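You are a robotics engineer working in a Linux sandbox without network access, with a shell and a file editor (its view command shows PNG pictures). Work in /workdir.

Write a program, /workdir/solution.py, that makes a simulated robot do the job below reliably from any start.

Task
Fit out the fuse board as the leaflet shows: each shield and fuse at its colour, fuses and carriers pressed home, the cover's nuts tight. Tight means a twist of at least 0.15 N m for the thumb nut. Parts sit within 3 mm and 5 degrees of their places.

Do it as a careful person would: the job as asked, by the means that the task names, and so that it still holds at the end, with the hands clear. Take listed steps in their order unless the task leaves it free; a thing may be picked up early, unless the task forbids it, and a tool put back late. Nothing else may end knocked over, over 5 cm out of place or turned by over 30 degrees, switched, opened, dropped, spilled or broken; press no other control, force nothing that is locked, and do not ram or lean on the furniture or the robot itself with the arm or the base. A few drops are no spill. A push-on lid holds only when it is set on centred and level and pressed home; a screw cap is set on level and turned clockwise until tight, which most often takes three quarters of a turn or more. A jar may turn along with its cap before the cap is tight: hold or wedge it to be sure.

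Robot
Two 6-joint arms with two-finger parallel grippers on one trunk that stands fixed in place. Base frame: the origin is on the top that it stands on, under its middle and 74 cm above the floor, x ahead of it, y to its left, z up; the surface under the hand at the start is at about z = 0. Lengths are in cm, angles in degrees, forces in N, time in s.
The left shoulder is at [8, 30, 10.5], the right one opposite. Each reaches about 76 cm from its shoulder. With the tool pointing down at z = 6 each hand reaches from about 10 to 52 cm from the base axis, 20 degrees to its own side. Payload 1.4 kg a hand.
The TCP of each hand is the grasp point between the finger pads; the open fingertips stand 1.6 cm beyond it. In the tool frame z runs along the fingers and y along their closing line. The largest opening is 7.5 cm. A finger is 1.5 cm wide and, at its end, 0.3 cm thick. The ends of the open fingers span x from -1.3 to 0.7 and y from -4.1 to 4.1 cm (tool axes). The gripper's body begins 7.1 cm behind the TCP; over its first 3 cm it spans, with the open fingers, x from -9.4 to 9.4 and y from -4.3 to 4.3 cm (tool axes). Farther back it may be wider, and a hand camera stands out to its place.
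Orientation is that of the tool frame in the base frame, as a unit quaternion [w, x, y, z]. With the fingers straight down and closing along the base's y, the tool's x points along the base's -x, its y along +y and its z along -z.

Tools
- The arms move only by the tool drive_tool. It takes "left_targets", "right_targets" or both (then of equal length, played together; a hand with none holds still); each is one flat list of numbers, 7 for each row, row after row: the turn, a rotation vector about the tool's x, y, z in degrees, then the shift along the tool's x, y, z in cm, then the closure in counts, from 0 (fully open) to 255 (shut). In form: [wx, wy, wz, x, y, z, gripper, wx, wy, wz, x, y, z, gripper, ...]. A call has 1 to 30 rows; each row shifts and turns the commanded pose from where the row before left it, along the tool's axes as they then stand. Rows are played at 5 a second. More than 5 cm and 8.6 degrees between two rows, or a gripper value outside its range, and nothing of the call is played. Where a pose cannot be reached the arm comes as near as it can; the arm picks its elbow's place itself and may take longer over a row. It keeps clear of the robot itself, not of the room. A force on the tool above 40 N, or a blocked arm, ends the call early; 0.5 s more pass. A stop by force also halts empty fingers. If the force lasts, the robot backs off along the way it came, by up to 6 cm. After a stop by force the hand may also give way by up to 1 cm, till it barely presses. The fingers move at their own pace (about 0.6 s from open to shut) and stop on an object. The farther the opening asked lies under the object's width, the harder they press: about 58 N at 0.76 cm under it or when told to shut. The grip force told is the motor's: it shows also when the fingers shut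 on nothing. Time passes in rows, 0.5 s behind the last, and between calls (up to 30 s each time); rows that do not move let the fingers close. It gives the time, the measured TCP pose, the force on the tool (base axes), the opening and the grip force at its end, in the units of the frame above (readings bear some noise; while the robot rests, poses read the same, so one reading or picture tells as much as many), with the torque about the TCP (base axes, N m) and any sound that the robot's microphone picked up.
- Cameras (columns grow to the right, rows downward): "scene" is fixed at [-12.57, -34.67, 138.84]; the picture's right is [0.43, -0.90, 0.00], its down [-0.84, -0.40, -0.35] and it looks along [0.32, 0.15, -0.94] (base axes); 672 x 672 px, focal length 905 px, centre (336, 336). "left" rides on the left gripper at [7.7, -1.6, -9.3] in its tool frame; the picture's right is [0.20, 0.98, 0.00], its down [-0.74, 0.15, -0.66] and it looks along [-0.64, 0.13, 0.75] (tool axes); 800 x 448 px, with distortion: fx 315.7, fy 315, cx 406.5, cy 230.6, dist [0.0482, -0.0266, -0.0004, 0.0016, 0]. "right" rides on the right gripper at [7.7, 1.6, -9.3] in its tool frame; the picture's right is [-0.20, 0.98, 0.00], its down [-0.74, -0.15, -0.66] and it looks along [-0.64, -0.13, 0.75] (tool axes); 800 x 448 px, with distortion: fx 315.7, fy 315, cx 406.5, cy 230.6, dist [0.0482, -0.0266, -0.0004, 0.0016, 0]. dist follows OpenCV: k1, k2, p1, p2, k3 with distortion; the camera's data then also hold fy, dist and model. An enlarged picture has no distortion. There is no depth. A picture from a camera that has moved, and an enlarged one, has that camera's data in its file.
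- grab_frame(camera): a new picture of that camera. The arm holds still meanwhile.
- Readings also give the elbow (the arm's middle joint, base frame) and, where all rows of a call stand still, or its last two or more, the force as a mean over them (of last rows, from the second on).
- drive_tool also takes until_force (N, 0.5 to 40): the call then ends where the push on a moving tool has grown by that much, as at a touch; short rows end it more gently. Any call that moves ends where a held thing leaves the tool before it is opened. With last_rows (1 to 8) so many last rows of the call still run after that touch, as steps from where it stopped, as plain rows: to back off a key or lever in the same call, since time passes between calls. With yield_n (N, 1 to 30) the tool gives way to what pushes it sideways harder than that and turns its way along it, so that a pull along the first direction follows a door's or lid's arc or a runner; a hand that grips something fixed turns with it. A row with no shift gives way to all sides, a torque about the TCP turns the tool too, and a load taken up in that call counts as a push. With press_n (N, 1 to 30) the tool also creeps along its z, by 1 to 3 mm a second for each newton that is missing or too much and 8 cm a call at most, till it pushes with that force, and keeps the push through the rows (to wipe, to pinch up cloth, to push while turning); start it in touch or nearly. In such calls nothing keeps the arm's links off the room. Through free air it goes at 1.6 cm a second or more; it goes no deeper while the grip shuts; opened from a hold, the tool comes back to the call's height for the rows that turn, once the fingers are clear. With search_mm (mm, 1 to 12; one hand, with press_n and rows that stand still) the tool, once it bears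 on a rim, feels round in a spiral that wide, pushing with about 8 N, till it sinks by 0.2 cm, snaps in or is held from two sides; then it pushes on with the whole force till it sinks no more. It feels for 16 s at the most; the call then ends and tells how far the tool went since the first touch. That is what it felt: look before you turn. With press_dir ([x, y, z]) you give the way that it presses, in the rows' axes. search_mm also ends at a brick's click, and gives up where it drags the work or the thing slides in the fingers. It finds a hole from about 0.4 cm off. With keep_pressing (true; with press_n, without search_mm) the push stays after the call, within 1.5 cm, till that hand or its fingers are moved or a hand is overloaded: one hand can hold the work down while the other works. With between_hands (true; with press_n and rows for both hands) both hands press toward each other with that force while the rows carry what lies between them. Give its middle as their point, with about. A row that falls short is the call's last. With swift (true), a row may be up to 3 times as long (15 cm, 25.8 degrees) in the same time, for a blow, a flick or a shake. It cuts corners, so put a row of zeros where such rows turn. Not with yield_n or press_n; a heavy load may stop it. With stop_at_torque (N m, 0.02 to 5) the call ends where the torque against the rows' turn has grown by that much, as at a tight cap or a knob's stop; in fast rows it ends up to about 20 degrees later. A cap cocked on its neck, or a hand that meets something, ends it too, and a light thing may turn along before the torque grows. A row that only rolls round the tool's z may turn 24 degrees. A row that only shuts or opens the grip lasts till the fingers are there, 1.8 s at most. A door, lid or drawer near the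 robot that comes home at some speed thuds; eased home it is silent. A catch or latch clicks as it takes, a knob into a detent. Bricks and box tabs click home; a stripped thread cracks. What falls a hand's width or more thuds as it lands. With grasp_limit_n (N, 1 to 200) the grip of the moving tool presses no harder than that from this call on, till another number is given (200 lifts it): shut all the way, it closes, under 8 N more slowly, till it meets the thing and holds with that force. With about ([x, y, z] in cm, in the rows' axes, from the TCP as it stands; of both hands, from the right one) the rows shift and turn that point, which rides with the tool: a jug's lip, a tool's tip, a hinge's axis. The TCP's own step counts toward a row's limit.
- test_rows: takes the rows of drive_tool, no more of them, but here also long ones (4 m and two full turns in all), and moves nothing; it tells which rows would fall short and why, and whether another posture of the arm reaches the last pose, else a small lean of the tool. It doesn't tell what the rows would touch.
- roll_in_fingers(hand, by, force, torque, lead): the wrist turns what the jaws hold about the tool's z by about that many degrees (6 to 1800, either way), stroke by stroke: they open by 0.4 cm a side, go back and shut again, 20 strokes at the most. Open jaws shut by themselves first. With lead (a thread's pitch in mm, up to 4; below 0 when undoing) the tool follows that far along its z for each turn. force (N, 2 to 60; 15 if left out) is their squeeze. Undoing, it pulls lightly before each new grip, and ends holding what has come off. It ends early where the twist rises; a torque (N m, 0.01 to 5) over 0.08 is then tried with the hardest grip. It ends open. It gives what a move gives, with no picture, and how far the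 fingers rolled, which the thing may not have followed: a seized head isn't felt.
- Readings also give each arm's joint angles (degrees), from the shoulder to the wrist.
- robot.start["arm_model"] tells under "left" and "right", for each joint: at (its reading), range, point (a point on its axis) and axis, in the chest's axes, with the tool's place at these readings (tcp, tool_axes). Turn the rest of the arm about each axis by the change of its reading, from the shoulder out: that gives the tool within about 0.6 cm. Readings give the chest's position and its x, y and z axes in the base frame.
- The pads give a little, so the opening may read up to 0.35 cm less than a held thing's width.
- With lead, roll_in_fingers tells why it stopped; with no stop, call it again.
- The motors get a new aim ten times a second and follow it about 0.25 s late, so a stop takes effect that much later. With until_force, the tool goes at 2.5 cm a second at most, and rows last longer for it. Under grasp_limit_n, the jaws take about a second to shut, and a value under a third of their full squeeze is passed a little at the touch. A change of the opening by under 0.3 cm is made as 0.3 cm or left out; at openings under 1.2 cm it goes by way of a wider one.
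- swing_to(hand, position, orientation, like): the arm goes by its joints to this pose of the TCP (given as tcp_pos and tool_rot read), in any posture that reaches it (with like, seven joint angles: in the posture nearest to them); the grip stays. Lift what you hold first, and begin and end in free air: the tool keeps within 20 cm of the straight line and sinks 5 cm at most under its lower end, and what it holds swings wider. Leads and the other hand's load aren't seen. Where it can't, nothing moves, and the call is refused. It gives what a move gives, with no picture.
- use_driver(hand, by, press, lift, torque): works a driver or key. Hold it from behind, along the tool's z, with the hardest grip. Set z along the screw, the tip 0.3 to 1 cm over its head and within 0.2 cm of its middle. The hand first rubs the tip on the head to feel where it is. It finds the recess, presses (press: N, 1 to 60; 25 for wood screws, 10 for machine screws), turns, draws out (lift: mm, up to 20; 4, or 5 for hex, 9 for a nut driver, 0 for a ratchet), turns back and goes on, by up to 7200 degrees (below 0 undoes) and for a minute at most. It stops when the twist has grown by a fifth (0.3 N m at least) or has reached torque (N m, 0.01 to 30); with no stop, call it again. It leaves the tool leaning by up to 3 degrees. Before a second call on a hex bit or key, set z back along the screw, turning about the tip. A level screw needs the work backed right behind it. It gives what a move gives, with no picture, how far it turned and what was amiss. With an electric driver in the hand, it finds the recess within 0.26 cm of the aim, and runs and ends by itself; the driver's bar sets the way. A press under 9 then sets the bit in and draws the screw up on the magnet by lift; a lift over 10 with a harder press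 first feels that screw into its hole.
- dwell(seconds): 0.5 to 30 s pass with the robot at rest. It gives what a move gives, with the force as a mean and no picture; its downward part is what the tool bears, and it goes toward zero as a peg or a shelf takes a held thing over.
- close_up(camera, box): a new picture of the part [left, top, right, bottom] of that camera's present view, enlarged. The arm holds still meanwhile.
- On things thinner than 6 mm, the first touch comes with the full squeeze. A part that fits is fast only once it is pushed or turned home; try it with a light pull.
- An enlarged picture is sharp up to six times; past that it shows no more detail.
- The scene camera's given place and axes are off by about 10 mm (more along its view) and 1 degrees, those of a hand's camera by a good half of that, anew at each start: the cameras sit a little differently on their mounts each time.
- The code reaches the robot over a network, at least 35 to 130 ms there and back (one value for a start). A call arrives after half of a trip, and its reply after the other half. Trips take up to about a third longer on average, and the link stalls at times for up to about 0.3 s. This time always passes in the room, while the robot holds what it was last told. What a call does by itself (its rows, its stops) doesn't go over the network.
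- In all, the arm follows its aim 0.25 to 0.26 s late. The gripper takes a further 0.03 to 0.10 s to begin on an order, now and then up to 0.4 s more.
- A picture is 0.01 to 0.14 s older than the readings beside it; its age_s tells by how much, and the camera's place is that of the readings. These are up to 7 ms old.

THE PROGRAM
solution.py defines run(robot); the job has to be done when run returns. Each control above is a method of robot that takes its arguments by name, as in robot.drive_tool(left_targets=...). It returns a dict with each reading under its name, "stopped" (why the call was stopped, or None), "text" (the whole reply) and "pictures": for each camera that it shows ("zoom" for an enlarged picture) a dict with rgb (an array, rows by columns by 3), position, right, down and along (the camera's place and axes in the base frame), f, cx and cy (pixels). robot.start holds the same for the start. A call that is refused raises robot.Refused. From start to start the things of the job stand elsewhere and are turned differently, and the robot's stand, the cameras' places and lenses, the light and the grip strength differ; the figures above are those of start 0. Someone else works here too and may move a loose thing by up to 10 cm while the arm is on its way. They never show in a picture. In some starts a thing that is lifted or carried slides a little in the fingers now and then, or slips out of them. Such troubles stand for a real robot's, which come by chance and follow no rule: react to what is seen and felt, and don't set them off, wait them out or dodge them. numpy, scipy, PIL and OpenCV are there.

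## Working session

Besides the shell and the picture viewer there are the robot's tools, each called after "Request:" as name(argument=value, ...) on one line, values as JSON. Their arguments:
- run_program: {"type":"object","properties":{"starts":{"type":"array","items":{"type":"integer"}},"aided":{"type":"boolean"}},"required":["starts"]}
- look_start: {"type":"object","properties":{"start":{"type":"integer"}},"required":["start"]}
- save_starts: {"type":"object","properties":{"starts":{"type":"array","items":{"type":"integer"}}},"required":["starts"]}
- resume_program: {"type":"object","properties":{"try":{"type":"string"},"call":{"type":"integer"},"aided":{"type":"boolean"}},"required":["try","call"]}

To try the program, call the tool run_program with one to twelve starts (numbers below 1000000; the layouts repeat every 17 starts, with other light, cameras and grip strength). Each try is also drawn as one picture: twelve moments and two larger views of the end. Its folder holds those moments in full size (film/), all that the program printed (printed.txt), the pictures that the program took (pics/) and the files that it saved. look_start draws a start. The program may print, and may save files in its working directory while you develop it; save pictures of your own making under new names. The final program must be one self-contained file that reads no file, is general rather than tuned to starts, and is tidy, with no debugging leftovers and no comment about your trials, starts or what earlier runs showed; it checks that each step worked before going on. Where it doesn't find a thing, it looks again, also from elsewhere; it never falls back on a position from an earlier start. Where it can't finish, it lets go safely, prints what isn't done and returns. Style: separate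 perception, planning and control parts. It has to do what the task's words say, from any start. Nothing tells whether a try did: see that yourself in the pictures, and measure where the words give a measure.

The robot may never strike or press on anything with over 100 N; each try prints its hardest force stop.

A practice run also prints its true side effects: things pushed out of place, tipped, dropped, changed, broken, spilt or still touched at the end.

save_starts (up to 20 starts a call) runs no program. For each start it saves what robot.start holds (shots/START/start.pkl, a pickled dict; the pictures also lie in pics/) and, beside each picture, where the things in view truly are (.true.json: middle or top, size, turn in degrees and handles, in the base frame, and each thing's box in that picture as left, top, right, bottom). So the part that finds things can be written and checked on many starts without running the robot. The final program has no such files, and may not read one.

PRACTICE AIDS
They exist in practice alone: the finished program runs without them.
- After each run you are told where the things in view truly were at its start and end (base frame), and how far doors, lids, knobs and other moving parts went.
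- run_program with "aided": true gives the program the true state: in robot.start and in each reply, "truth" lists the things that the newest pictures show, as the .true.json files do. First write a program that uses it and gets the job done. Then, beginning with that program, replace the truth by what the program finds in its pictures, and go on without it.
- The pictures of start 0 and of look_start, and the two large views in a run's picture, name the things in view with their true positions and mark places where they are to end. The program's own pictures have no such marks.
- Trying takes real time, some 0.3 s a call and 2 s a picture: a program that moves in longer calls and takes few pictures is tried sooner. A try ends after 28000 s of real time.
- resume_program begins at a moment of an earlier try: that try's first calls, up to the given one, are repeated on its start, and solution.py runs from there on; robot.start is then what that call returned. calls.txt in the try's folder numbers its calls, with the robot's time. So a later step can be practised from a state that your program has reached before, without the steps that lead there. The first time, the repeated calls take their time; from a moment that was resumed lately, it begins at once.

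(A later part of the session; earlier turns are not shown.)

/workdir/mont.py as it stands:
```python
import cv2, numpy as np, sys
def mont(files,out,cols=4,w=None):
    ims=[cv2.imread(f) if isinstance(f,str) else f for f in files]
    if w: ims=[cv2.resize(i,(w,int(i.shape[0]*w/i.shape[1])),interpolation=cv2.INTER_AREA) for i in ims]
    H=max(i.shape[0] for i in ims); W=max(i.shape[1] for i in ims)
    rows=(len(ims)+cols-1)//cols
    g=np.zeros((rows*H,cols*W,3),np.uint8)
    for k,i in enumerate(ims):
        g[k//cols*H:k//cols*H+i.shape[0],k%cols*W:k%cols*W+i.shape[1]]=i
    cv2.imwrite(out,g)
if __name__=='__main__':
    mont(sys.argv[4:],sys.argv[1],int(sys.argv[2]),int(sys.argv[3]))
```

```bash
cd /workdir; cat src/60_job.py
```

```text
# ======================================================================================
# The job
# ======================================================================================

LIGHT_SQUEEZE, SQUEEZE, HARDEST_SQUEEZE = 18, 40, 200
SNUG, TIGHT = 0.12, 0.4    # twists as they are read, with the joints' friction in them
MOST_TURNS = 9
PUSH = 22
ATTEMPTS = 8
# Where to try next, along the board's axes, when a thing catches on its way down.
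OFFSETS = (0.13, 0.1) * np.array([(0, 0), (1, 0), (-1, 0), (0, 1), (0, -1), (1, 1), (-1, -1), (1, -1), (-1, 1),
                                  (2, 0), (-2, 0), (0, 2), (0, -2), (2, 1), (-2, -1), (2, -1), (-2, 1), (3, 0), (-3, 0)])


class Job:
    """Goes through the leaflet's steps, checks each one, and tries again where one goes wrong."""

    def __init__(self, robot):
        self.robot, calibration = robot, Calibration()
        self.arms = [Arm(robot, side, calibration) for side in ("left", "right")]
        self.world = World(calibration)
        self.scout = Scout(robot, self.world, self.arms)
        self.planner = Planner(self.world, self.arms)

    @property
    def holder(self):
        return next((arm for arm in self.arms if arm.held), None)

    def go(self, arm, goal):
        if np.abs(arm.posture - goal).max() > 1.5:
            for posture in self.planner.route(arm, goal):
                arm.follow([posture], 2.5 if arm.held else 3.5)

    def travel(self, arm, goal):
        """Parks the other arm, then takes this one to a posture."""
        if goal is None:
            raise Setback("the %s arm doesn't reach that far" % arm.side)
        for other in self.arms:
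            if other is not arm and np.abs(other.posture - PARKED).max() > 10:
                self.go(other, PARKED)
        self.go(arm, goal)

    # Finding things

    def survey(self):
        for arm in self.arms:
            arm.get_in_step()
            arm.follow([swung(0), PARKED], rest=2)
            self.scout.fingers(arm)
        views = [self.scout.overview()]
        for arm in self.arms:
            arm.follow([swung(35)])
        views.append(self.scout.overview())
        found = max((found for view in views for found in detect(Plan(view, 3.5), BOARD, [])), key=lambda each: each.score)
        self.world.calibration.set_board(found.pose)
        for arm in self.arms:
            arm.follow([PARKED])
            arm.open_to(WIDEST)
        for arm in sorted(self.arms, key=lambda each: norm(found.pose[:3, 3] - each.kin.foot)):
            towards = self.world.board[:3, 3] - arm.kin.foot
            for aside, yaw, doubt in ((0, 0, 4), (-20, 40, 1.5), (20, -40, 1.5)):
                arm.follow([lookout(arm, bearing(towards) + aside, np.clip(norm(towards) - 8, 18, 25), yaw)], rest=2)
                self.scout.board(arm, doubt=doubt)
            arm.follow([PARKED])
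        self.scout.align(views, found.pose)
        self.world.leaflet = max((find_leaflet(view, self.world.board) for view in views), key=lambda each: each.score).pose
        for view in views:
            self.world.observe(view)

    def searches(self, near):
        """Looks for loose things from one place after another, beginning round a place where one was."""
        for arm in self.arms:
            if near is not None and norm(arm.tool[:3, 3] - near) < 25:
                self.scout.everything(arm)
                yield
        for angle in (-80, 35):
            for arm in self.arms:
                self.go(arm, swung(angle))
            self.world.observe(self.scout.overview())
            yield
        for arm in sorted(self.arms, key=lambda each: -each.kin.foot[1] if near is None else norm(each.kin.foot - near)):
            for azimuth, radius, yaw in ((65, 19, -85), (5, 19, -85), (-50, 22, 0), (-65, 19, 85), (-5, 19, 85), (50, 22, 0), (0, 22, 0)):
                self.travel(arm, lookout(arm, azimuth, radius, yaw))
                self.scout.everything(arm)
                yield

    def find(self, kind):
        """The loose things of a kind; searches if none is known."""
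        lost = self.world.loose(kind)
        searches = self.searches(lost[0].place if lost else None)
        while not any(thing.score > 0.2 for thing in self.world.loose(kind)):
            if next(searches, "done"):
                raise Setback("the %s can't be found" % kind.name)
        return [thing for thing in self.world.loose(kind) if thing.score > 0.2]

    # Taking things and laying them down

    def fetch(self, seat):
        """Takes a thing for a seat, or first the fuse that lies on it."""
        thing, move = self.planner.choose(self.find(seat.kind), seat)
        for lap in range(4):
            arm = move.arm
            self.travel(arm, self.planner.backed_off(arm, taking_pose(thing.pose, move.grip), LOOK_HEIGHT))
            arm.open_to(move.opening)
            expected = thing.place
            self.scout.surroundings(arm, thing.place, thing.kind.half.max() + 6)
            if not self.scout.thing(arm, thing, 1.5):
                thing.score = 0
                raise Setback("the %s isn't where it was" % thing.kind.name)
            burden = self.world.burden(thing)
            if burden:
                thing, move = self.planner.choose([burden], None)
            elif lap < 2 and not self.planner.still_good(thing, move):
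                thing, move = self.planner.choose([thing], seat if thing.kind is seat.kind else None)
            elif norm(thing.place - expected) < 2.5:
                return self.take(thing, move)

    def take(self, thing, move):
        arm = move.arm
        for _ in range(4):
            ready = raised(taking_pose(thing.pose, move.grip), READY)
            if norm(step_between(arm.tool, ready)[:3]) < 0.25:
                break
            arm.glide(ready, 1.5)
            if not self.scout.thing(arm, thing, 0.8):
                thing.score = 0
                raise Setback("the %s has gone" % thing.kind.name)
        pose = taking_pose(thing.pose, move.grip)
        arm.glide(pose, 0.7)
        arm.settle(pose, 0.07, 2)
        hold = inverse(arm.tool) @ stepped(thing.pose, (0, 0, 0, 0, 0, move.grip.skew))
        arm.shut(SQUEEZE)
        if not -0.4 < arm.opening - move.grip.width < 0.3 + 0.06 * abs(move.grip.skew):
            arm.open_to(move.opening)
            arm.glide(ready)
            raise Setback("the fingers didn't shut on the %s as they should" % thing.kind.name)
        arm.held, arm.hold, arm.droop, thing.held = thing, hold, 0.0, True
        arm.glide(ready, 0.6)
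        if not self.scout.held(arm, move.grip.skew):
            raise Setback("the %s doesn't show in the hand" % thing.kind.name)

    def let_go(self, arm, play, lift):
        thing, pose = arm.held, arm.tool @ arm.hold
        arm.open_to(arm.opening + play)
        thing.take(Fit(pose, None, 0.9))
        arm.held, thing.held = None, False
        arm.rise(lift)
        return thing

    def lay_down(self, arm):
        """Lays the held thing on a bare place from which it can be taken to its seat."""
        thing = arm.held
        seat = next(seat for seat in seats() if seat.kind is thing.kind and seat.name not in self.world.filled)
        for _ in range(3):
            cost, pose = self.planner.setting_down(arm, thing, inverse(arm.hold), arm.opening, seat)
            if pose is None:
                raise Setback("there is no place to lay the %s" % thing.kind.name)
            self.travel(arm, self.planner.backed_off(arm, pose @ levelled(thing.kind, inverse(arm.hold)), LOOK_HEIGHT))
            self.scout.surroundings(arm, pose[:3, 3], thing.kind.half.max() + 5)
            if clearance(carry(pose, skin(thing.kind)), self.planner.soft_bodies()) > 0.5:
                break
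        self.scout.held(arm)
        pose = pose @ levelled(thing.kind, inverse(arm.hold))
        pose = raised(pose, -carry(pose, arm.points())[:, 2].min())
        arm.glide(raised(pose, 1.2), 1.2)
        arm.lower(raised(pose, -0.8))
        self.let_go(arm, 1.0, READY)

    # Fitting things

    def bring(self, arm, seat):
        """Carries the held thing over its seat. Gives its pose on the board, or None if the grip doesn't suit."""
        grip = inverse(arm.hold)
        cost, home = self.planner.seating(arm, seat, grip, arm.opening, self.planner.hard_bodies())
        if cost == NEVER:
            return None
        self.travel(arm, arm.kin.solve(raised(home @ levelled(seat.kind, grip), seat.entry + 0.6)))
        return inverse(self.world.board) @ home

    def line_up(self, arm, seat, home, height):
        """Brings the held thing to a height right over its home, by eye. Gives the tool's pose for home."""
        for _ in range(4):
            board = self.scout.board(arm, home[:3, 3])
            if not self.scout.held(arm):
                raise Setback("the %s has left the hand" % seat.kind.name)
            pose = board @ home @ levelled(seat.kind, inverse(arm.hold))
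            miss = step_between(arm.tool, raised(pose, height))
            arm.settle(raised(pose, height))
            if norm(miss[:3]) < 0.25 and norm(miss[3:]) < 1.5:
                break
        return pose

    def feel_in(self, arm, seat, home, enough, push=0):
        """Lowers the held thing to within enough of its home, trying a little to each side where it catches.

        A push fit gets its push once the thing is that far down.
        """
        for offsets in np.split(OFFSETS, [1, 5, 9, 13]):
            pose, height = self.line_up(arm, seat, home, seat.entry), seat.entry
            for offset in offsets:
                aim = shifted(pose, self.world.board[:3, :2] @ offset)
                arm.settle(raised(aim, height), 0.04)
                stays = arm.lower(raised(aim, -0.1)) - 0.1
                if push and stays < enough:
                    arm.press(-Z * push)
                    arm.press(-Z * 3)
                    stays = arm.tool[2, 3] - aim[2, 3]
                if stays < (0.3 if push else enough):
                    return
                height = stays + 0.45
                arm.glide(raised(arm.tool, 0.45), 0.4)
            arm.glide(raised(arm.tool, seat.entry - height))
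        raise Setback("the %s won't go on" % seat.kind.name)

    def confirm(self, arm, thing, seat, home):
        """Looks whether a thing is home, from two more places if it doesn't seem so."""
        start, thing.score = arm.tool, 0
        for yaw in (0, 35, -35):
            posture = self.planner.backed_off(arm, stepped(start, (0, 0, 0, 0, 0, yaw)), 3) if yaw else arm.posture
            if posture is not None:
                self.go(arm, posture)
                off = self.scout.seated(arm, thing, home)
                if off is not None and norm(off[:3]) < 0.28 and norm(off[3:]) < 4.5:
                    return self.world.fit_in(thing, seat, home)
        raise Setback("the %s isn't home" % seat.name)

    def put_shield(self, arm, seat, home):
        self.feel_in(arm, seat, home, 0.35)
        self.confirm(arm, self.let_go(arm, 1.0, 3.8), seat, home)

    def put_fuse(self, arm, seat, home):
        """The clips leave no room for the fingers: the fuse is laid on them and pushed in with the fingertips."""
        rest = mouth(seat.kind)
        pose = self.line_up(arm, seat, home, seat.entry)
        early = arm.lower(raised(pose, rest - 1.0), 0.15, 0.22) - 1.0
        self.scout.deepen(arm, np.clip(early, -0.7, 0.5))
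        arm.glide(raised(arm.tool, 0.6))
        pose = self.line_up(arm, seat, home, rest + 0.6)
        if arm.lower(raised(pose, rest + 0.05), 0.2, 0.22) > 0.2:
            arm.glide(raised(arm.tool, 0.1))
        middle = (pose @ arm.hold)[:3, 3]
        thing = self.let_go(arm, 0.9, 1.0 + seat.kind.height)
        off = self.scout.seated(arm, thing, home)
        if off is None or abs(off[1]) > 0.13 or abs(off[2] - rest) > 0.3 or norm(off[3:]) > 4.5:
            raise Setback("the %s doesn't lie square on its clips" % seat.name)
        tips = frame(middle - pose[:3, 2] * (seat.kind.height + FINGERTIP), pose[:3, :3])
        arm.open_to(0)
        arm.settle(raised(tips, rest + 0.7))
        arm.lower(tips, 0.25)
        arm.press(-Z * PUSH)
        arm.press(-Z * 0)
        arm.glide(raised(arm.tool, 1.8))
        arm.open_to(5)
        self.confirm(arm, thing, seat, home)

    def put_carrier(self, arm, seat, home):
        self.feel_in(arm, seat, home, 1.0, PUSH)
        self.confirm(arm, self.let_go(arm, 1.4, 2.6), seat, home)

    def put_cover(self, arm, seat, home):
        self.feel_in(arm, seat, home, 0.35)
        self.confirm(arm, self.let_go(arm, 1.4, 2.6), seat, home)

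    def put_nut(self, arm, seat, home):
        self.level_nut(arm, seat, shifted(home, (-0.36 * home[0, 3], 0, 0)))
        self.feel_in(arm, seat._replace(entry=1.1), raised(home, THREAD), 0.27)
        thing, place = arm.held, (arm.tool @ arm.hold)[:3, 3] - Z * THREAD
        first, last = self.planner.stroke(arm, place)
        angle = norm(step_between(first, last)[3:])
        self.let_go(arm, 1.2, 0)
        for turned in np.arange(0, MOST_TURNS * 360, max(angle, 30)):
            self.grip_nut(arm, raised(first, 0.2 * (turned < 720)), LIGHT_SQUEEZE)
            arm.glide(raised(last, -0.1))
            if (arm.twist > SNUG or turned > (MOST_TURNS - 2) * 360) and self.tighten(arm, first, last):
                arm.open_to(4.5)
                arm.rise(2.2)
                return self.world.fit_in(thing, seat, home)
        arm.open_to(4.5)
        raise Setback("the %s doesn't get tight" % seat.name)

    def level_nut(self, arm, seat, perch):
        """Stands the nut on the cover and takes it anew, so that it sits level and at a known depth in the fingers."""
        pose = self.line_up(arm, seat, perch, seat.entry)
        arm.lower(raised(pose, -0.9), 0.2, 0.22)
        nut = arm.tool @ arm.hold
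        place = np.r_[nut[:2, 3], (pose @ arm.hold)[2, 3]]
        self.grip_nut(arm, nut_grip(place, bearing(arm.tool[:3, 1]) - 90), SQUEEZE)
        arm.hold = inverse(arm.tool) @ upright(place, bearing(nut[:3, 0]))
        arm.rise(seat.entry)

    @staticmethod
    def grip_nut(arm, pose, squeeze):
        arm.open_to(3.4)
        arm.glide(pose)
        if norm(step_between(arm.tool, pose)[:3]) > 0.15:
            arm.get_in_step()
            arm.settle(pose, 0.08, 2)
        arm.shut(squeeze)
        if not 1.7 < arm.opening < 2.6:
            arm.open_to(4.5)
            raise Setback("the fingers didn't shut on the nut as they should")

    def tighten(self, arm, first, last):
        """Turns a nut on in small steps with the hardest grip. Tells whether it has got tight."""
        share, most = 4 / norm(step_between(first, last)[3:]), 0
        for _ in range(4):
            self.grip_nut(arm, first, HARDEST_SQUEEZE)
            for step in range(1, 9):
                arm.glide(blend(first, last, min(1, step * share)))
                most = max(most, arm.twist)
                if most > TIGHT:
                    return True
            if most < SNUG:
                break
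        return most > 0.75 * TIGHT

    # Going through the steps

    def recover(self):
        """Gets the arms back under control and clear, and notes a thing that has left the hand."""
        for arm in self.arms:
            if not arm.in_step:
                arm.get_in_step()
            if arm.held and not self.scout.held(arm):
                self.let_go(arm, 1.0, 0).score = 0
            if np.abs(arm.posture - PARKED).max() > 10:
                arm.rise(3)

    def fill(self, seat):
        """Goes on till a seat has its thing."""
        for attempt in range(ATTEMPTS):
            try:
                if attempt:
                    self.recover()
                if self.holder is None:
                    self.fetch(seat)
                arm = self.holder
                if arm is not None:
                    home = self.bring(arm, seat) if arm.held.kind is seat.kind else None
                    if home is not None:
                        return getattr(self, "put_" + seat.kind.family)(arm, seat, home)
                    self.lay_down(arm)
            except Setback as setback:
                print("Trying again:", setback)
        raise Setback("the %s couldn't be fitted" % seat.name)

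    def stand_clear(self):
        """Lays down what is still held and parks the arms."""
        for arm in self.arms:
            try:
                if arm.held:
                    self.lay_down(arm)
                self.go(arm, PARKED)
            except Setback as setback:
                print("Not parked:", setback)


def run(robot):
    job = Job(robot)
    try:
        job.survey()
        for seat in seats():
            job.fill(seat)
    except Setback as setback:
        print("Stopped:", setback)
    job.stand_clear()
    undone = [seat.name for seat in seats() if seat.name not in job.world.filled]
    print("Not done: " + ", ".join(undone) if undone else "The fuse board is fitted out.")
```

```bash
cd /workdir; cat dev/harness.py dev/e_full.py build.py; cat dev/e_8.py | head -60; cat sumlog.py lg.sh
```

```text
import sol, os, pickle, time, sys
from sol import *
np.set_printoptions(precision=2,suppress=True,linewidth=220)
S=dict(n=0,calls=0,truth=None,robot=None,last=None,pics=True)
LOG=open('log.txt','a')
def log(*a): print('[%d]'%S['calls'],*a,file=LOG,flush=True)
class Spy:
    def __init__(s,r): s.r=r; s.start=r.start; s.Refused=r.Refused
    def __getattr__(s,n):
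        f=getattr(s.r,n)
        def g(**k):
            o=f(**k); S['calls']+=1; S['last']=o
            if o.get('truth') is not None: S['truth']=o['truth']
            if o.get('sound') or o.get('stopped'): log('   ..',n,'sound:',o.get('sound'),'stopped:',o.get('stopped'),o.get('left_ft_force'),o.get('right_ft_force'))
            elif any(w in o['text'] for w in('click','thud','crack','sound')): log('   ..',n,[l for l in o['text'].split('\n') if any(w in l for w in('click','thud','crack','sound'))])
            return o
        return g
FITS=[]
_fit=sol.fit
def fit_(views,shape,*a,**k):
    f=_fit(views,shape,*a,**k); FITS.append((views,shape,f,k.get('blocks',a[3] if len(a)>3 else ()),[v.pose for v in views])); return f
sol.fit=fit_
def snap(tag,view,items=()):
    if not S['pics']: return
    os.makedirs('dbg',exist_ok=True); im=view.smooth.clip(0,255).astype(np.uint8)[...,::-1].copy()
    for shape,pose,blocks in items:
        for u in view.pixels(carry(pose,view.contour(shape,pose,blocks).points)): cv2.circle(im,tuple(u.round().astype(int).tolist()),1,(255,0,255),-1)
    cv2.putText(im,'%d %s'%(S['calls'],tag),(5,22),0,.7,(0,255,255),2); S['n']+=1
    cv2.imwrite('dbg/%04d_%02d_%s.jpg'%(S['calls'],S['n']%100,tag.split()[0]),im,[1,85])
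def wrap_scout(name):
    f=getattr(Scout,name)
    def g(self,arm,*a,**k):
        FITS.clear()
        try: return f(self,arm,*a,**k)
        finally:
            if FITS:
                views,shape,b,blocks,poses=max([x for x in FITS if name=='board' or x[1] is not BOARD.shape] or FITS,key=lambda x:x[2].score)
                for v,p in zip(views,poses):
                    keep=v.pose; v.pose=p; snap('%s %.2f'%(name,b.score),v,[(shape,b.pose,blocks)]); v.pose=keep
                extra=''
                with open('fits.pkl','ab') as fh: pickle.dump((name,S['calls'],arm.side,next((k.name for k in LOOSE+[BOARD] if k.shape is shape),None),[(cv2.imencode('.png',v.raw)[1],v.focal,v.centre+.5,p,v.blocks) for v,p in zip(views,poses)],b,blocks,arm.tool,arm.opening),fh)
                if name=='board': extra='off %s'%step_between(self.world.board,views[0].pose@inverse(poses[0])@b.pose)+' B %s'%self.world.calibration.state[36:]
                if name=='held': extra='grip %s w %.2f'%(np.r_[inverse(arm.hold)[:3,3],turn_of(DOWN.T@inverse(arm.hold)[:3,:3])],arm.opening)
                log('  ',name,arm.side[0],'%.2f'%b.score,b.pose[:3,3],'slope %.1f'%slope(b.pose),'yaw %.1f'%bearing(b.pose[:3,0]),extra)
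    setattr(Scout,name,g)
for n in('board','thing','held','seated'): wrap_scout(n)
def true(name,near=None):
    tt=[t for t in S['truth'] or [] if t['name']==name]
    if near is not None and tt: tt=[min(tt,key=lambda t:norm(np.array(t['centre'])-near))]
    return [(t['centre'],t.get('yaw',t.get('turn')),t.get('tilt'),t.get('foot_top_z')) for t in tt]
NAME=lambda k:{'shield':k.colour+' fuse shield','fuse':k.colour+' cartridge fuse','carrier':'fuse carrier','cover':'fuse cover','nut':'thumb nut','rest':'fuse rest'}[k.family]
def checkpoint(job,tag):
    keep=job.robot
    for o in (job,job.scout,*job.arms): o.robot=None
    pickle.dump((job,S['calls'],keep.start,[LOOSE.index(t.kind) for t in job.world.things]),open('cp_%s.pkl'%tag,'wb'))
    for o in (job,job.scout,*job.arms): o.robot=keep
    log('checkpoint',tag)
def restore(path,robot):
    job,S['calls'],start,kinds=pickle.load(open(path,'rb')); r=Spy(robot); r.start=start
    for o in (job,job.scout,*job.arms): o.robot=r
    for t,k in zip(job.world.things,kinds): t.kind=LOOSE[k]
    return job

sol.print=lambda *a: log('!!',*a)
_obs=World.observe
def obs(self,view,*a,**k):
    before={t:(t.place.copy(),t.score) for t in self.things}; t0=time.time(); _obs(self,view,*a,**k)
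    ch=['%s %s %.2f'%(t.kind.name,t.place.round(1).tolist(),t.score) for t in self.loose() if t not in before or norm(before[t][0]-t.place)>1 or abs(before[t][1]-t.score)>.3]
    snap('observe',view,[(t.kind.shape,t.pose,()) for t in self.known()]); log('   observe %.1fs'%(time.time()-t0),'; '.join(ch))
World.observe=obs
_choose=Planner.choose
def choose(self,*a):
    t,m=_choose(self,*a); log('   choose',t.kind.name,t.place,m.arm.side,'cost %.1f'%m.cost,'open %.1f'%m.opening,'skew',m.grip.skew,'lean %.0f'%(180-slope(t.pose@m.grip.pose)),'direct' if m.goal is not None else 'relay'); return t,m
Planner.choose=choose

_vi=View.__init__
def vi(self,rgb,*a,**k): _vi(self,rgb,*a,**k); self.raw=rgb
View.__init__=vi

def wrap_arm(name):
    f=getattr(Arm,name)
    def g(self,*a,**k):
        o=f(self,*a,**k); log('   %s'%name,'' if o is None else '%.2f'%o,'z %.2f'%self.tool[2,3],'F',self.force); return o
    setattr(Arm,name,g)
for n in('lower','press'): wrap_arm(n)
_seated=Scout.seated
def seated(self,arm,thing,home):
    o=_seated(self,arm,thing,home); log('>> seated',thing.kind.name,o,true(NAME(thing.kind),carry(self.world.board,home[:3,3]))); return o
Scout.seated=seated
_tighten=Job.tighten
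def tighten(self,arm,*a):
    t0=arm.twist; o=_tighten(self,arm,*a); log('   tighten',t0,'->',arm.twist,o); return o
Job.tighten=tighten
from harness import *
_fill=Job.fill
def fill(self,seat):
    log('==',seat.name,'t %.0f'%S['last'].get('clock',0)); _fill(self,seat); checkpoint(self,seat.name.replace(' ',''))
Job.fill=fill
_survey=Job.survey
def survey(self):
    _survey(self); log('   known',[(t.kind.name,t.place.round(1).tolist(),round(t.score,2)) for t in self.world.things]); checkpoint(self,'survey')
Job.survey=survey
def run(robot):
    t0=time.time(); sol.run(Spy(robot)); log('real %.0f'%(time.time()-t0))
    L=open('log.txt').read().split('\n'); import builtins
    builtins.print(len([l for l in L if 'Trying again' in l]),'setbacks;',[l for l in L if '!!' in l][-1])
import glob,sys
parts=sorted(glob.glob('/workdir/src/*.py'))
text='\n'.join(open(p).read().rstrip('\n')+'\n' for p in parts)
open('/workdir/dev/sol.py','w').write(text)
if len(sys.argv)>1:
    if sys.argv[1]=='final': open('/workdir/solution.py','w').write(text)
    else: open('/workdir/solution.py','w').write("import sys; sys.path.insert(0,'/workdir/dev')\n"+open(f'/workdir/dev/{sys.argv[1]}.py').read()+'''
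_run=run
def run(robot):
    import traceback
    try: _run(robot)
    except Exception as e:
        print('CRASH',repr(e),[(f.name,f.lineno) for f in traceback.extract_tb(e.__traceback__)[-4:]])
''')
from harness import *
def run(robot):
    job=restore('/workdir/runs/028_start30/cp_cover.pkl',robot); W=job.world; S_=seats()
    for t in W.things:
        if t.kind is COVER: t.home[2,3]=8.3
        if t.kind is NUT: t.pose[2,3]=.7
    for seat in S_[13:]:
        log('==',seat.name); job.fill(seat); checkpoint(job,seat.name.replace(' ',''))
    job.stand_clear()
import sys,re
for d in sys.argv[1:]:
    print('##',d); out=[]; low=0; last=None
    for l in open(f'/workdir/runs/{d}/log.txt'):
        l=l.rstrip()
        m=re.match(r'\[(\d+)\] *(.*)',l)
        if not m: continue
        n,t=m.groups()
        if t.startswith('=='): out.append('\n[%s]%s:'%(n,t[2:].split(' t ')[0]))
        elif t.startswith('!!'): out.append('<%s %s>'%(n,t[3:].replace('Trying again: ','')[:70]))
        elif t.startswith('choose'): out.append(('R' if 'relay' in t else 'D')+('l' if ' left ' in t else 'r'))
        elif t.startswith('lower'): out.append('.')
        elif t.startswith('..') and 'thud' in t: out.append('THUD')
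        elif t.startswith('real'): out.append(t)
    print(' '.join(out).replace('. .','..').replace('. .','..'))
#!/bin/bash
# lg.sh run from to [width]
awk -v a=$2 -v b=$3 -F'[][]' '$2>=a && $2<=b' /workdir/runs/$1/log.txt | grep -v "board [lr]" | sed 's/  */ /g; s/\[ /[/g' | cut -c1-${4:-170} | head -${5:-45}
```

```bash
cd /workdir; ls runs/036_start35/dbg | awk -F_ '$1>1460' | head -20; ./lg.sh 036_start35 1462 2400 170 30; ./lg.sh 036_start41 247 520 170 70
```

```text
1461_24_board.jpg
1461_25_board.jpg
1462_26_seated.jpg
1479_27_observe.jpg
1480_28_thing.jpg
1482_29_observe.jpg
1483_30_observe.jpg
1484_31_observe.jpg
1485_32_observe.jpg
1497_33_observe.jpg
1509_34_observe.jpg
1512_35_observe.jpg
1513_36_observe.jpg
1514_37_observe.jpg
1515_38_observe.jpg
1517_39_observe.jpg
1518_40_observe.jpg
1519_41_observe.jpg
1520_42_observe.jpg
1527_43_observe.jpg
[1462] seated r 0.75 [32.07 -22.14 6.81] slope 0.2 yaw -90.5 
[1462] >> seated red fuse [0. -0.01 0.03 0.14 0. 0. ] [([32.5, -21.7, 6.8], 90.0, 24, [6.0, 7.6])]
[1462] checkpoint redfuse
[1462] == green fuse t 0
[1474] choose green fuse [17.47 6.99 0.83] right cost 7.5 open 5.5 skew 10 lean 0 relay
[1479] observe 0.3s 
[1480] thing r 0.42 [17.45 8.47 0.7 ] slope 1.4 yaw 74.7 
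[1480] !! Trying again: the green fuse isn't where it was
[1482] observe 0.3s 
[1483] observe 0.1s 
[1484] observe 1.4s 
[1485] observe 0.1s 
[1497] observe 4.2s 
[1509] observe 3.8s 
[1512] observe 0.7s 
[1513] observe 0.1s 
[1514] observe 1.6s 
[1515] observe 1.2s 
[1517] observe 0.9s nut [10.3, 14.0, 0.7] 0.20; green fuse [17.8, 8.2, -0.1] 0.68
[1518] observe 0.3s nut [26.6, -0.7, 0.7] 0.41
[1519] observe 1.2s 
[1520] observe 0.6s 
[1521] choose green fuse [17.79 8.18 -0.09] right cost 5.9 open 5.1 skew 0 lean 0 direct
[1527] observe 0.2s nut [9.8, 14.4, 0.7] 0.96; green fuse [16.4, 9.0, 0.2] 0.84
[1528] thing r 0.81 [16.49 9.05 0.01] slope 62.1 yaw 152.1 
[1942] choose green fuse [16.49 9.05 0.01] right cost 8.4 open 3.3 skew 0 lean 23 relay
[1945] observe 1.2s 
[1946] thing r 0.40 [17.39 10.02 -0.21] slope 62.8 yaw 153.2 
[1946] !! Trying again: the green fuse isn't where it was
[1948] observe 1.2s rest [21.4, 2.1, 1.0] 0.82
[247] seated r 0.94 [31.45 -34.88 4.68] slope 0.3 yaw -89.2 
[247] >> seated green shield [-0. 0.02 -0.03 -0.19 0.3 0.45] [([32.5, -35.1, 4.7], 90.0, 0, [4.2, 5.2])]
[247] checkpoint greenshield
[247] == white fuse t 0
[274] choose white fuse [5.47 -8.21 0.32] right cost 6.2 open 2.3 skew 20 lean 30 relay
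[279] observe 1.1s 
[280] thing r 0.93 [5.91 -8.09 0.79] slope 0.0 yaw 20.1 
[283] thing r 0.96 [6.05 -8.4 0.94] slope 0.8 yaw 20.6 
[289] held r 0.90 [6.56 -8.73 2.59] slope 0.4 yaw 40.3 grip [-0.14 -0.28 1.91 -23.36 -23.14 -88.21] w 0.48
[293] observe 0.0s 
[294] held r 0.93 [23.83 -10.46 7.07] slope 0.1 yaw 0.2 grip [-0.15 -0.28 1.91 -23.23 -23.06 -88.11] w 0.48
[300] lower 0.56 z 1.99 F [-1.2 -2.2 9.8]
[303] choose white fuse [23.96 -9.18 0.08] right cost 0.0 open 3.9 skew 0 lean 1 direct
[307] observe 1.2s white fuse [23.9, -10.3, 0.3] 0.86
[308] thing r 0.91 [24.03 -10.35 0.01] slope 0.0 yaw 178.3 
[308] choose white fuse [23.89 -10.3 0.32] right cost 0.0 open 3.9 skew 0 lean 0 direct
[311] observe 0.1s 
[312] thing r 0.94 [23.93 -10.34 0.1 ] slope 2.9 yaw 178.8 
[314] thing r 0.94 [23.92 -10.32 0.21] slope 3.1 yaw 179.7 
[316] thing r 0.95 [23.97 -10.33 0.11] slope 0.0 yaw 179.0 
[318] thing r 0.95 [23.91 -10.33 0.17] slope 1.9 yaw 179.9 
[324] held r 0.89 [23.97 -10.34 1.98] slope 0.4 yaw 178.8 grip [0.13 -0.04 1.58 -0.29 -0.17 179.94] w 2.19
[331] held r 0.88 [31.24 -24.36 8.09] slope 4.2 yaw -88.5 grip [0.13 -0.14 1.58 0.34 -6.08 -178.99] w 2.19
[337] held r 0.90 [31.79 -24.8 8. ] slope 0.7 yaw -86.8 grip [0.13 -0.14 1.58 0.47 -5.98 -176.26] w 2.19
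[343] held r 0.92 [31.59 -24.9 8.12] slope 0.9 yaw -89.1 grip [0.13 -0.14 1.58 0.48 -5.97 -176.14] w 2.19
[355] lower 0.86 z 8.44 F [-0.9 1.7 3.5]
[359] held r 0.92 [31.49 -24.82 7.46] slope 0.9 yaw -89.4 grip [0.03 -0.1 1.43 0.48 -5.97 -176.14] w 2.19
[365] held r 0.95 [31.83 -24.58 7.65] slope 1.1 yaw -89.2 grip [0.03 -0.1 1.43 0.49 -5.97 -175.97] w 2.19
[371] lower -0.04 z 8.44 F [0. -0.3 -0.1]
[376] seated r 0.81 [31.68 -24.63 6.99] slope 0.3 yaw -89.3 
[376] >> seated white fuse [-0. -0.07 0.49 -0.08 -0. 0. ] [([32.4, -24.9, 7.0], 90.0, 108, [6.6, 7.4])]
[385] lower 0.33 z 8.72 F [-0.5 1.7 5.2]
[386] press z 8.05 F [0.23 -1.84 22.79]
[387] press z 8.42 F [1.18 0.84 4.51]
[392] seated r 0.83 [31.68 -24.57 6.49] slope 0.3 yaw -89.2 
[392] >> seated white fuse [0. -0.04 0.02 0.05 0. 0. ] [([32.5, -24.9, 6.5], -96.0, 75, [6.1, 6.9])]
[392] checkpoint whitefuse
[392] == blue fuse t 0
[395] choose blue fuse [16.5 -12.62 0.52] left cost 8.3 open 4.2 skew 0 lean 40 relay
[401] observe 1.0s 
[402] thing l 0.80 [16.25 -12.85 -0.29] slope 0.8 yaw 22.2 
```

```bash
cd /workdir; ./lg.sh 036_start41 402 720 170 110 | cut -c1-165
```

```text
[402] thing l 0.80 [16.25 -12.85 -0.29] slope 0.8 yaw 22.2 
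```

```bash
cd /workdir; D=runs/036_start35/dbg; python3 mont.py v/a.png 3 530 $D/1479* $D/1480* $D/1527* $D/1528* $D/1945* $D/1946*; grep -h "green cart" runs/036_start35/*.txt | head -5 | cut -c1-300; ls runs/036_start35
```

```text
calls.txt
cp_bluefuse.pkl
cp_blueshield.pkl
cp_greenshield.pkl
cp_redfuse.pkl
cp_redshield.pkl
cp_survey.pkl
cp_whitefuse.pkl
cp_whiteshield.pkl
dbg
film
film.png
fits.pkl
log.txt
pics
printed.txt
solution.py
```

View /workdir/v/a.png

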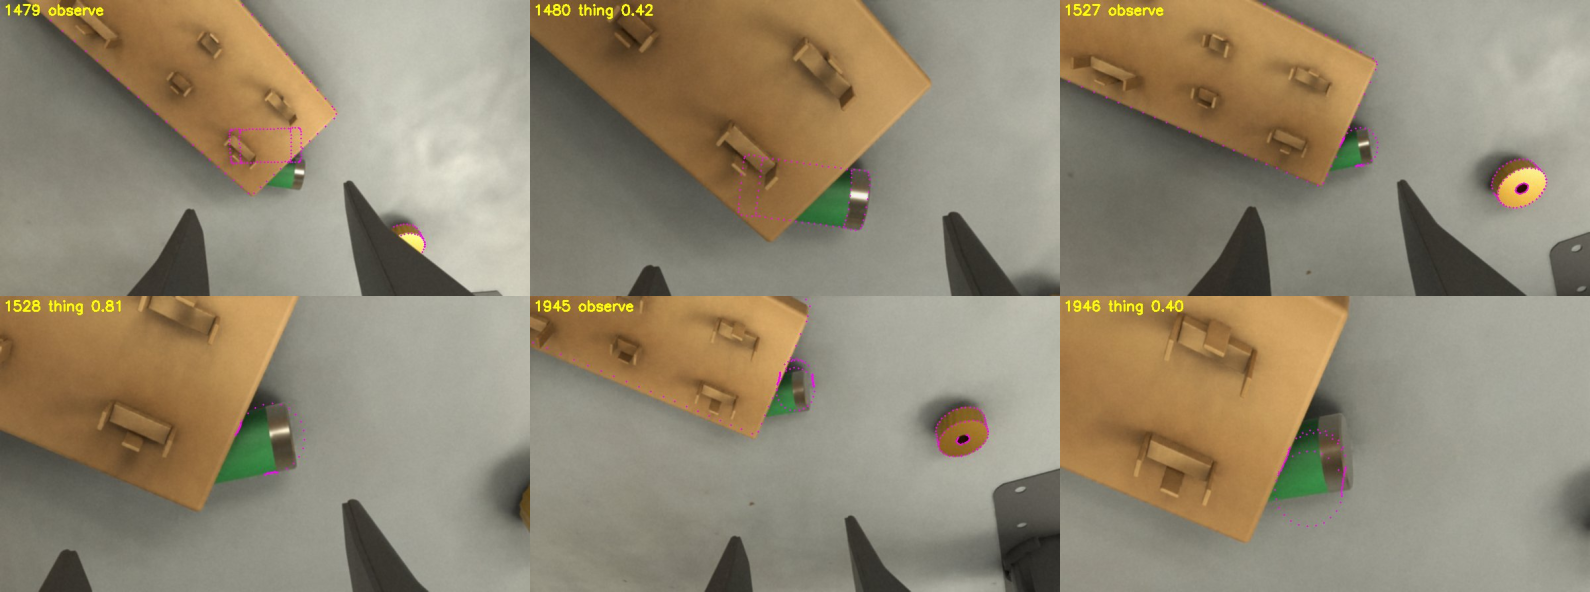

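```bash
cd /workdir; ./lg.sh 036_start41 403 1900 170 130 | cut -c1-160
```

```text
[908] choose blue fuse [16.23 -12.87 -0.31] left cost 10.2 open 4.2 skew 0 lean 15 relay
[912] observe 0.2s rest [11.1, -8.4, 1.1] 0.73
[913] thing l 0.93 [16.29 -12.66 -0.32] slope 0.1 yaw 21.8 
[915] thing l 0.95 [16.2 -12.68 -0.21] slope 0.0 yaw 21.9 
[917] thing l 0.95 [16.27 -12.75 -0.27] slope 0.0 yaw 22.0 
[919] thing l 0.95 [16.19 -12.63 -0.27] slope 0.0 yaw 21.9 
[921] thing l 0.96 [16.36 -12.8 -0.2 ] slope 0.0 yaw 21.9 
[927] held l 0.95 [16.5 -12.29 0.69] slope 2.2 yaw 22.0 grip [0.19 -0.03 2.19 -0.08 16.26 0.24] w 2.48
[1058] observe 0.2s rest [12.7, -12.3, 1.1] 0.89
[1059] held l 0.95 [18.1 -0.67 6.64] slope 15.4 yaw -41.2 grip [0.18 -0.03 2.19 -0. 16.26 -0.31] w 2.48
[1064] lower 0.17 z 2.17 F [-0.3 2.1 4.3]
[1088] choose blue fuse [18.02 -1.34 0.01] right cost 3.5 open 4.2 skew 0 lean 40 direct
[1095] observe 0.9s blue fuse [17.7, -0.4, 0.5] 0.85; green fuse [16.0, -7.9, 0.8] 0.78
[1096] thing r 0.72 [17.86 -0.52 0.65] slope 0.8 yaw 143.4 
[1097] choose blue fuse [17.74 -0.35 0.52] right cost 0.0 open 4.2 skew 0 lean 0 direct
[1101] observe 1.1s 
[1102] thing r 0.92 [18.17 -0.7 0.47] slope 1.7 yaw 142.0 
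[1105] thing r 0.94 [18.06 -0.67 0.53] slope 0.0 yaw 141.4 
[1111] held r 0.93 [18.16 -0.79 2.35] slope 0.4 yaw 141.3 grip [-0.04 0.06 1.54 -0.27 0.26 0. ] w 2.48
[1118] held r 0.93 [31.91 -27.91 8.87] slope 0.4 yaw -88.6 grip [-0.04 0.06 1.54 -0.27 0.25 0.65] w 2.48
[1124] held r 0.93 [31.78 -27.93 8.44] slope 0.6 yaw -90.1 grip [-0.03 0.06 1.54 -0.27 0.26 0.13] w 2.48
[1138] lower 0.73 z 8.55 F [0.8 -1.2 4.6]
[1142] held r 0.95 [31.64 -27.77 7.62] slope 0.8 yaw -89.7 grip [0.13 0.02 1.27 -0.27 0.26 0.08] w 2.48
[1146] lower 0.07 z 8.66 F [0.7 -0.1 0.1]
[1151] seated r 0.58 [31.89 -27.83 7.43] slope 11.6 yaw -89.3 
[1151] >> seated blue fuse [0. 0.1 0.79 11.6 -0. -0. ] [([32.6, -28.4, 7.3], 84.0, 53, [6.5, 8.0])]
[1151] !! Trying again: the blue fuse doesn't lie square on its clips
[1152] choose blue fuse [31.89 -27.83 7.43] right cost 0.9 open 4.2 skew 0 lean 12 direct
[1155] observe 0.0s blue fuse [31.9, -27.8, 7.4] 0.20
[1156] thing r 0.92 [31.92 -28.09 6.92] slope 1.7 yaw -97.4 
[1158] thing r 0.78 [31.92 -28.01 7.22] slope 1.5 yaw -96.5 
[1160] thing r 0.82 [31.97 -28.01 7.25] slope 5.9 yaw -93.8 
[1162] thing r 0.93 [31.85 -28.19 6.92] slope 0.0 yaw -96.6 
[1164] thing r 0.91 [31.86 -28.16 6.91] slope 0.0 yaw -96.8 
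[1170] !! Trying again: the fingers didn't shut on the blue fuse as they should
[1171] choose blue fuse [31.86 -28.16 6.91] right cost 0.7 open 4.2 skew 0 lean 0 direct
[1174] observe 0.0s blue fuse [31.9, -28.2, 6.9] 0.20
[1175] thing r 0.93 [31.9 -28.14 6.81] slope 0.0 yaw -97.0 
[1177] thing r 0.95 [31.85 -28.17 6.91] slope 0.0 yaw -96.4 
[1182] !! Trying again: the fingers didn't shut on the blue fuse as they should
[1183] choose blue fuse [31.85 -28.17 6.91] right cost 0.7 open 4.2 skew 0 lean 0 direct
[1186] observe 0.1s blue fuse [31.9, -28.2, 6.9] 0.20
[1187] thing r 0.93 [31.94 -28.14 6.86] slope 2.6 yaw -96.3 
[1189] thing r 0.93 [31.86 -28.15 6.91] slope 0.0 yaw -96.5 
[1193] !! Trying again: the fingers didn't shut on the blue fuse as they should
[1194] choose blue fuse [31.86 -28.15 6.91] right cost 0.7 open 4.2 skew 0 lean 0 direct
[1197] observe 0.1s blue fuse [31.9, -28.1, 6.9] 0.20
[1198] thing r 0.93 [31.93 -28.12 6.89] slope 2.7 yaw -96.1 
[1200] thing r 0.92 [31.92 -28.05 7.12] slope 3.4 yaw -95.3 
[1202] thing r 0.92 [31.9 -28.18 6.92] slope 0.0 yaw -96.5 
[1208] !! Trying again: the fingers didn't shut on the blue fuse as they should
[1209] choose blue fuse [31.9 -28.18 6.92] right cost 0.7 open 4.2 skew 0 lean 0 direct
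[1212] observe 0.0s blue fuse [31.9, -28.2, 6.9] 0.20
[1213] thing r 0.92 [31.91 -28.13 6.86] slope 0.0 yaw -96.6 
[1215] thing r 0.94 [31.88 -28.13 6.97] slope 0.0 yaw -96.8 
[1221] !! Trying again: the fingers didn't shut on the blue fuse as they should
[1222] choose blue fuse [31.88 -28.13 6.97] right cost 0.6 open 4.2 skew 0 lean 0 direct
[1225] observe 0.0s blue fuse [31.9, -28.1, 7.0] 0.20
[1226] thing r 0.91 [31.92 -28.08 6.86] slope 2.3 yaw -96.1 
[1228] thing r 0.91 [31.88 -28.15 6.94] slope 0.0 yaw -96.4 
[1230] thing r 0.91 [31.9 -28.13 7.02] slope 2.9 yaw -95.3 
[1236] !! Trying again: the fingers didn't shut on the blue fuse as they should
[1236] !! Stopped: the blue fuse couldn't be fitted
[1238] !! Not done: blue fuse, red fuse, green fuse, white carrier, blue carrier, red carrier, green carrier, cover, left nut, right nut
[1238] real 778
```

```bash
cd /workdir; D=runs/036_start41/dbg; ls $D | awk -F_ '$1>=1120 && $1<1166' | tr '\n' ' '; python3 mont.py v/a.png 2 800 $D/1123*board* $D/1124* $D/1141*board*  $D/1142* $D/1151* $D/1162*
```

```text
1123_24_board.jpg 1123_25_board.jpg 1124_26_held.jpg 1141_27_board.jpg 1141_28_board.jpg 1142_29_held.jpg 1150_30_board.jpg 1150_31_board.jpg 1151_32_seated.jpg 1155_33_observe.jpg 1156_34_thing.jpg 1158_35_thing.jpg 1160_36_thing.jpg 1162_37_thing.jpg 1164_38_thing.jpg 
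```

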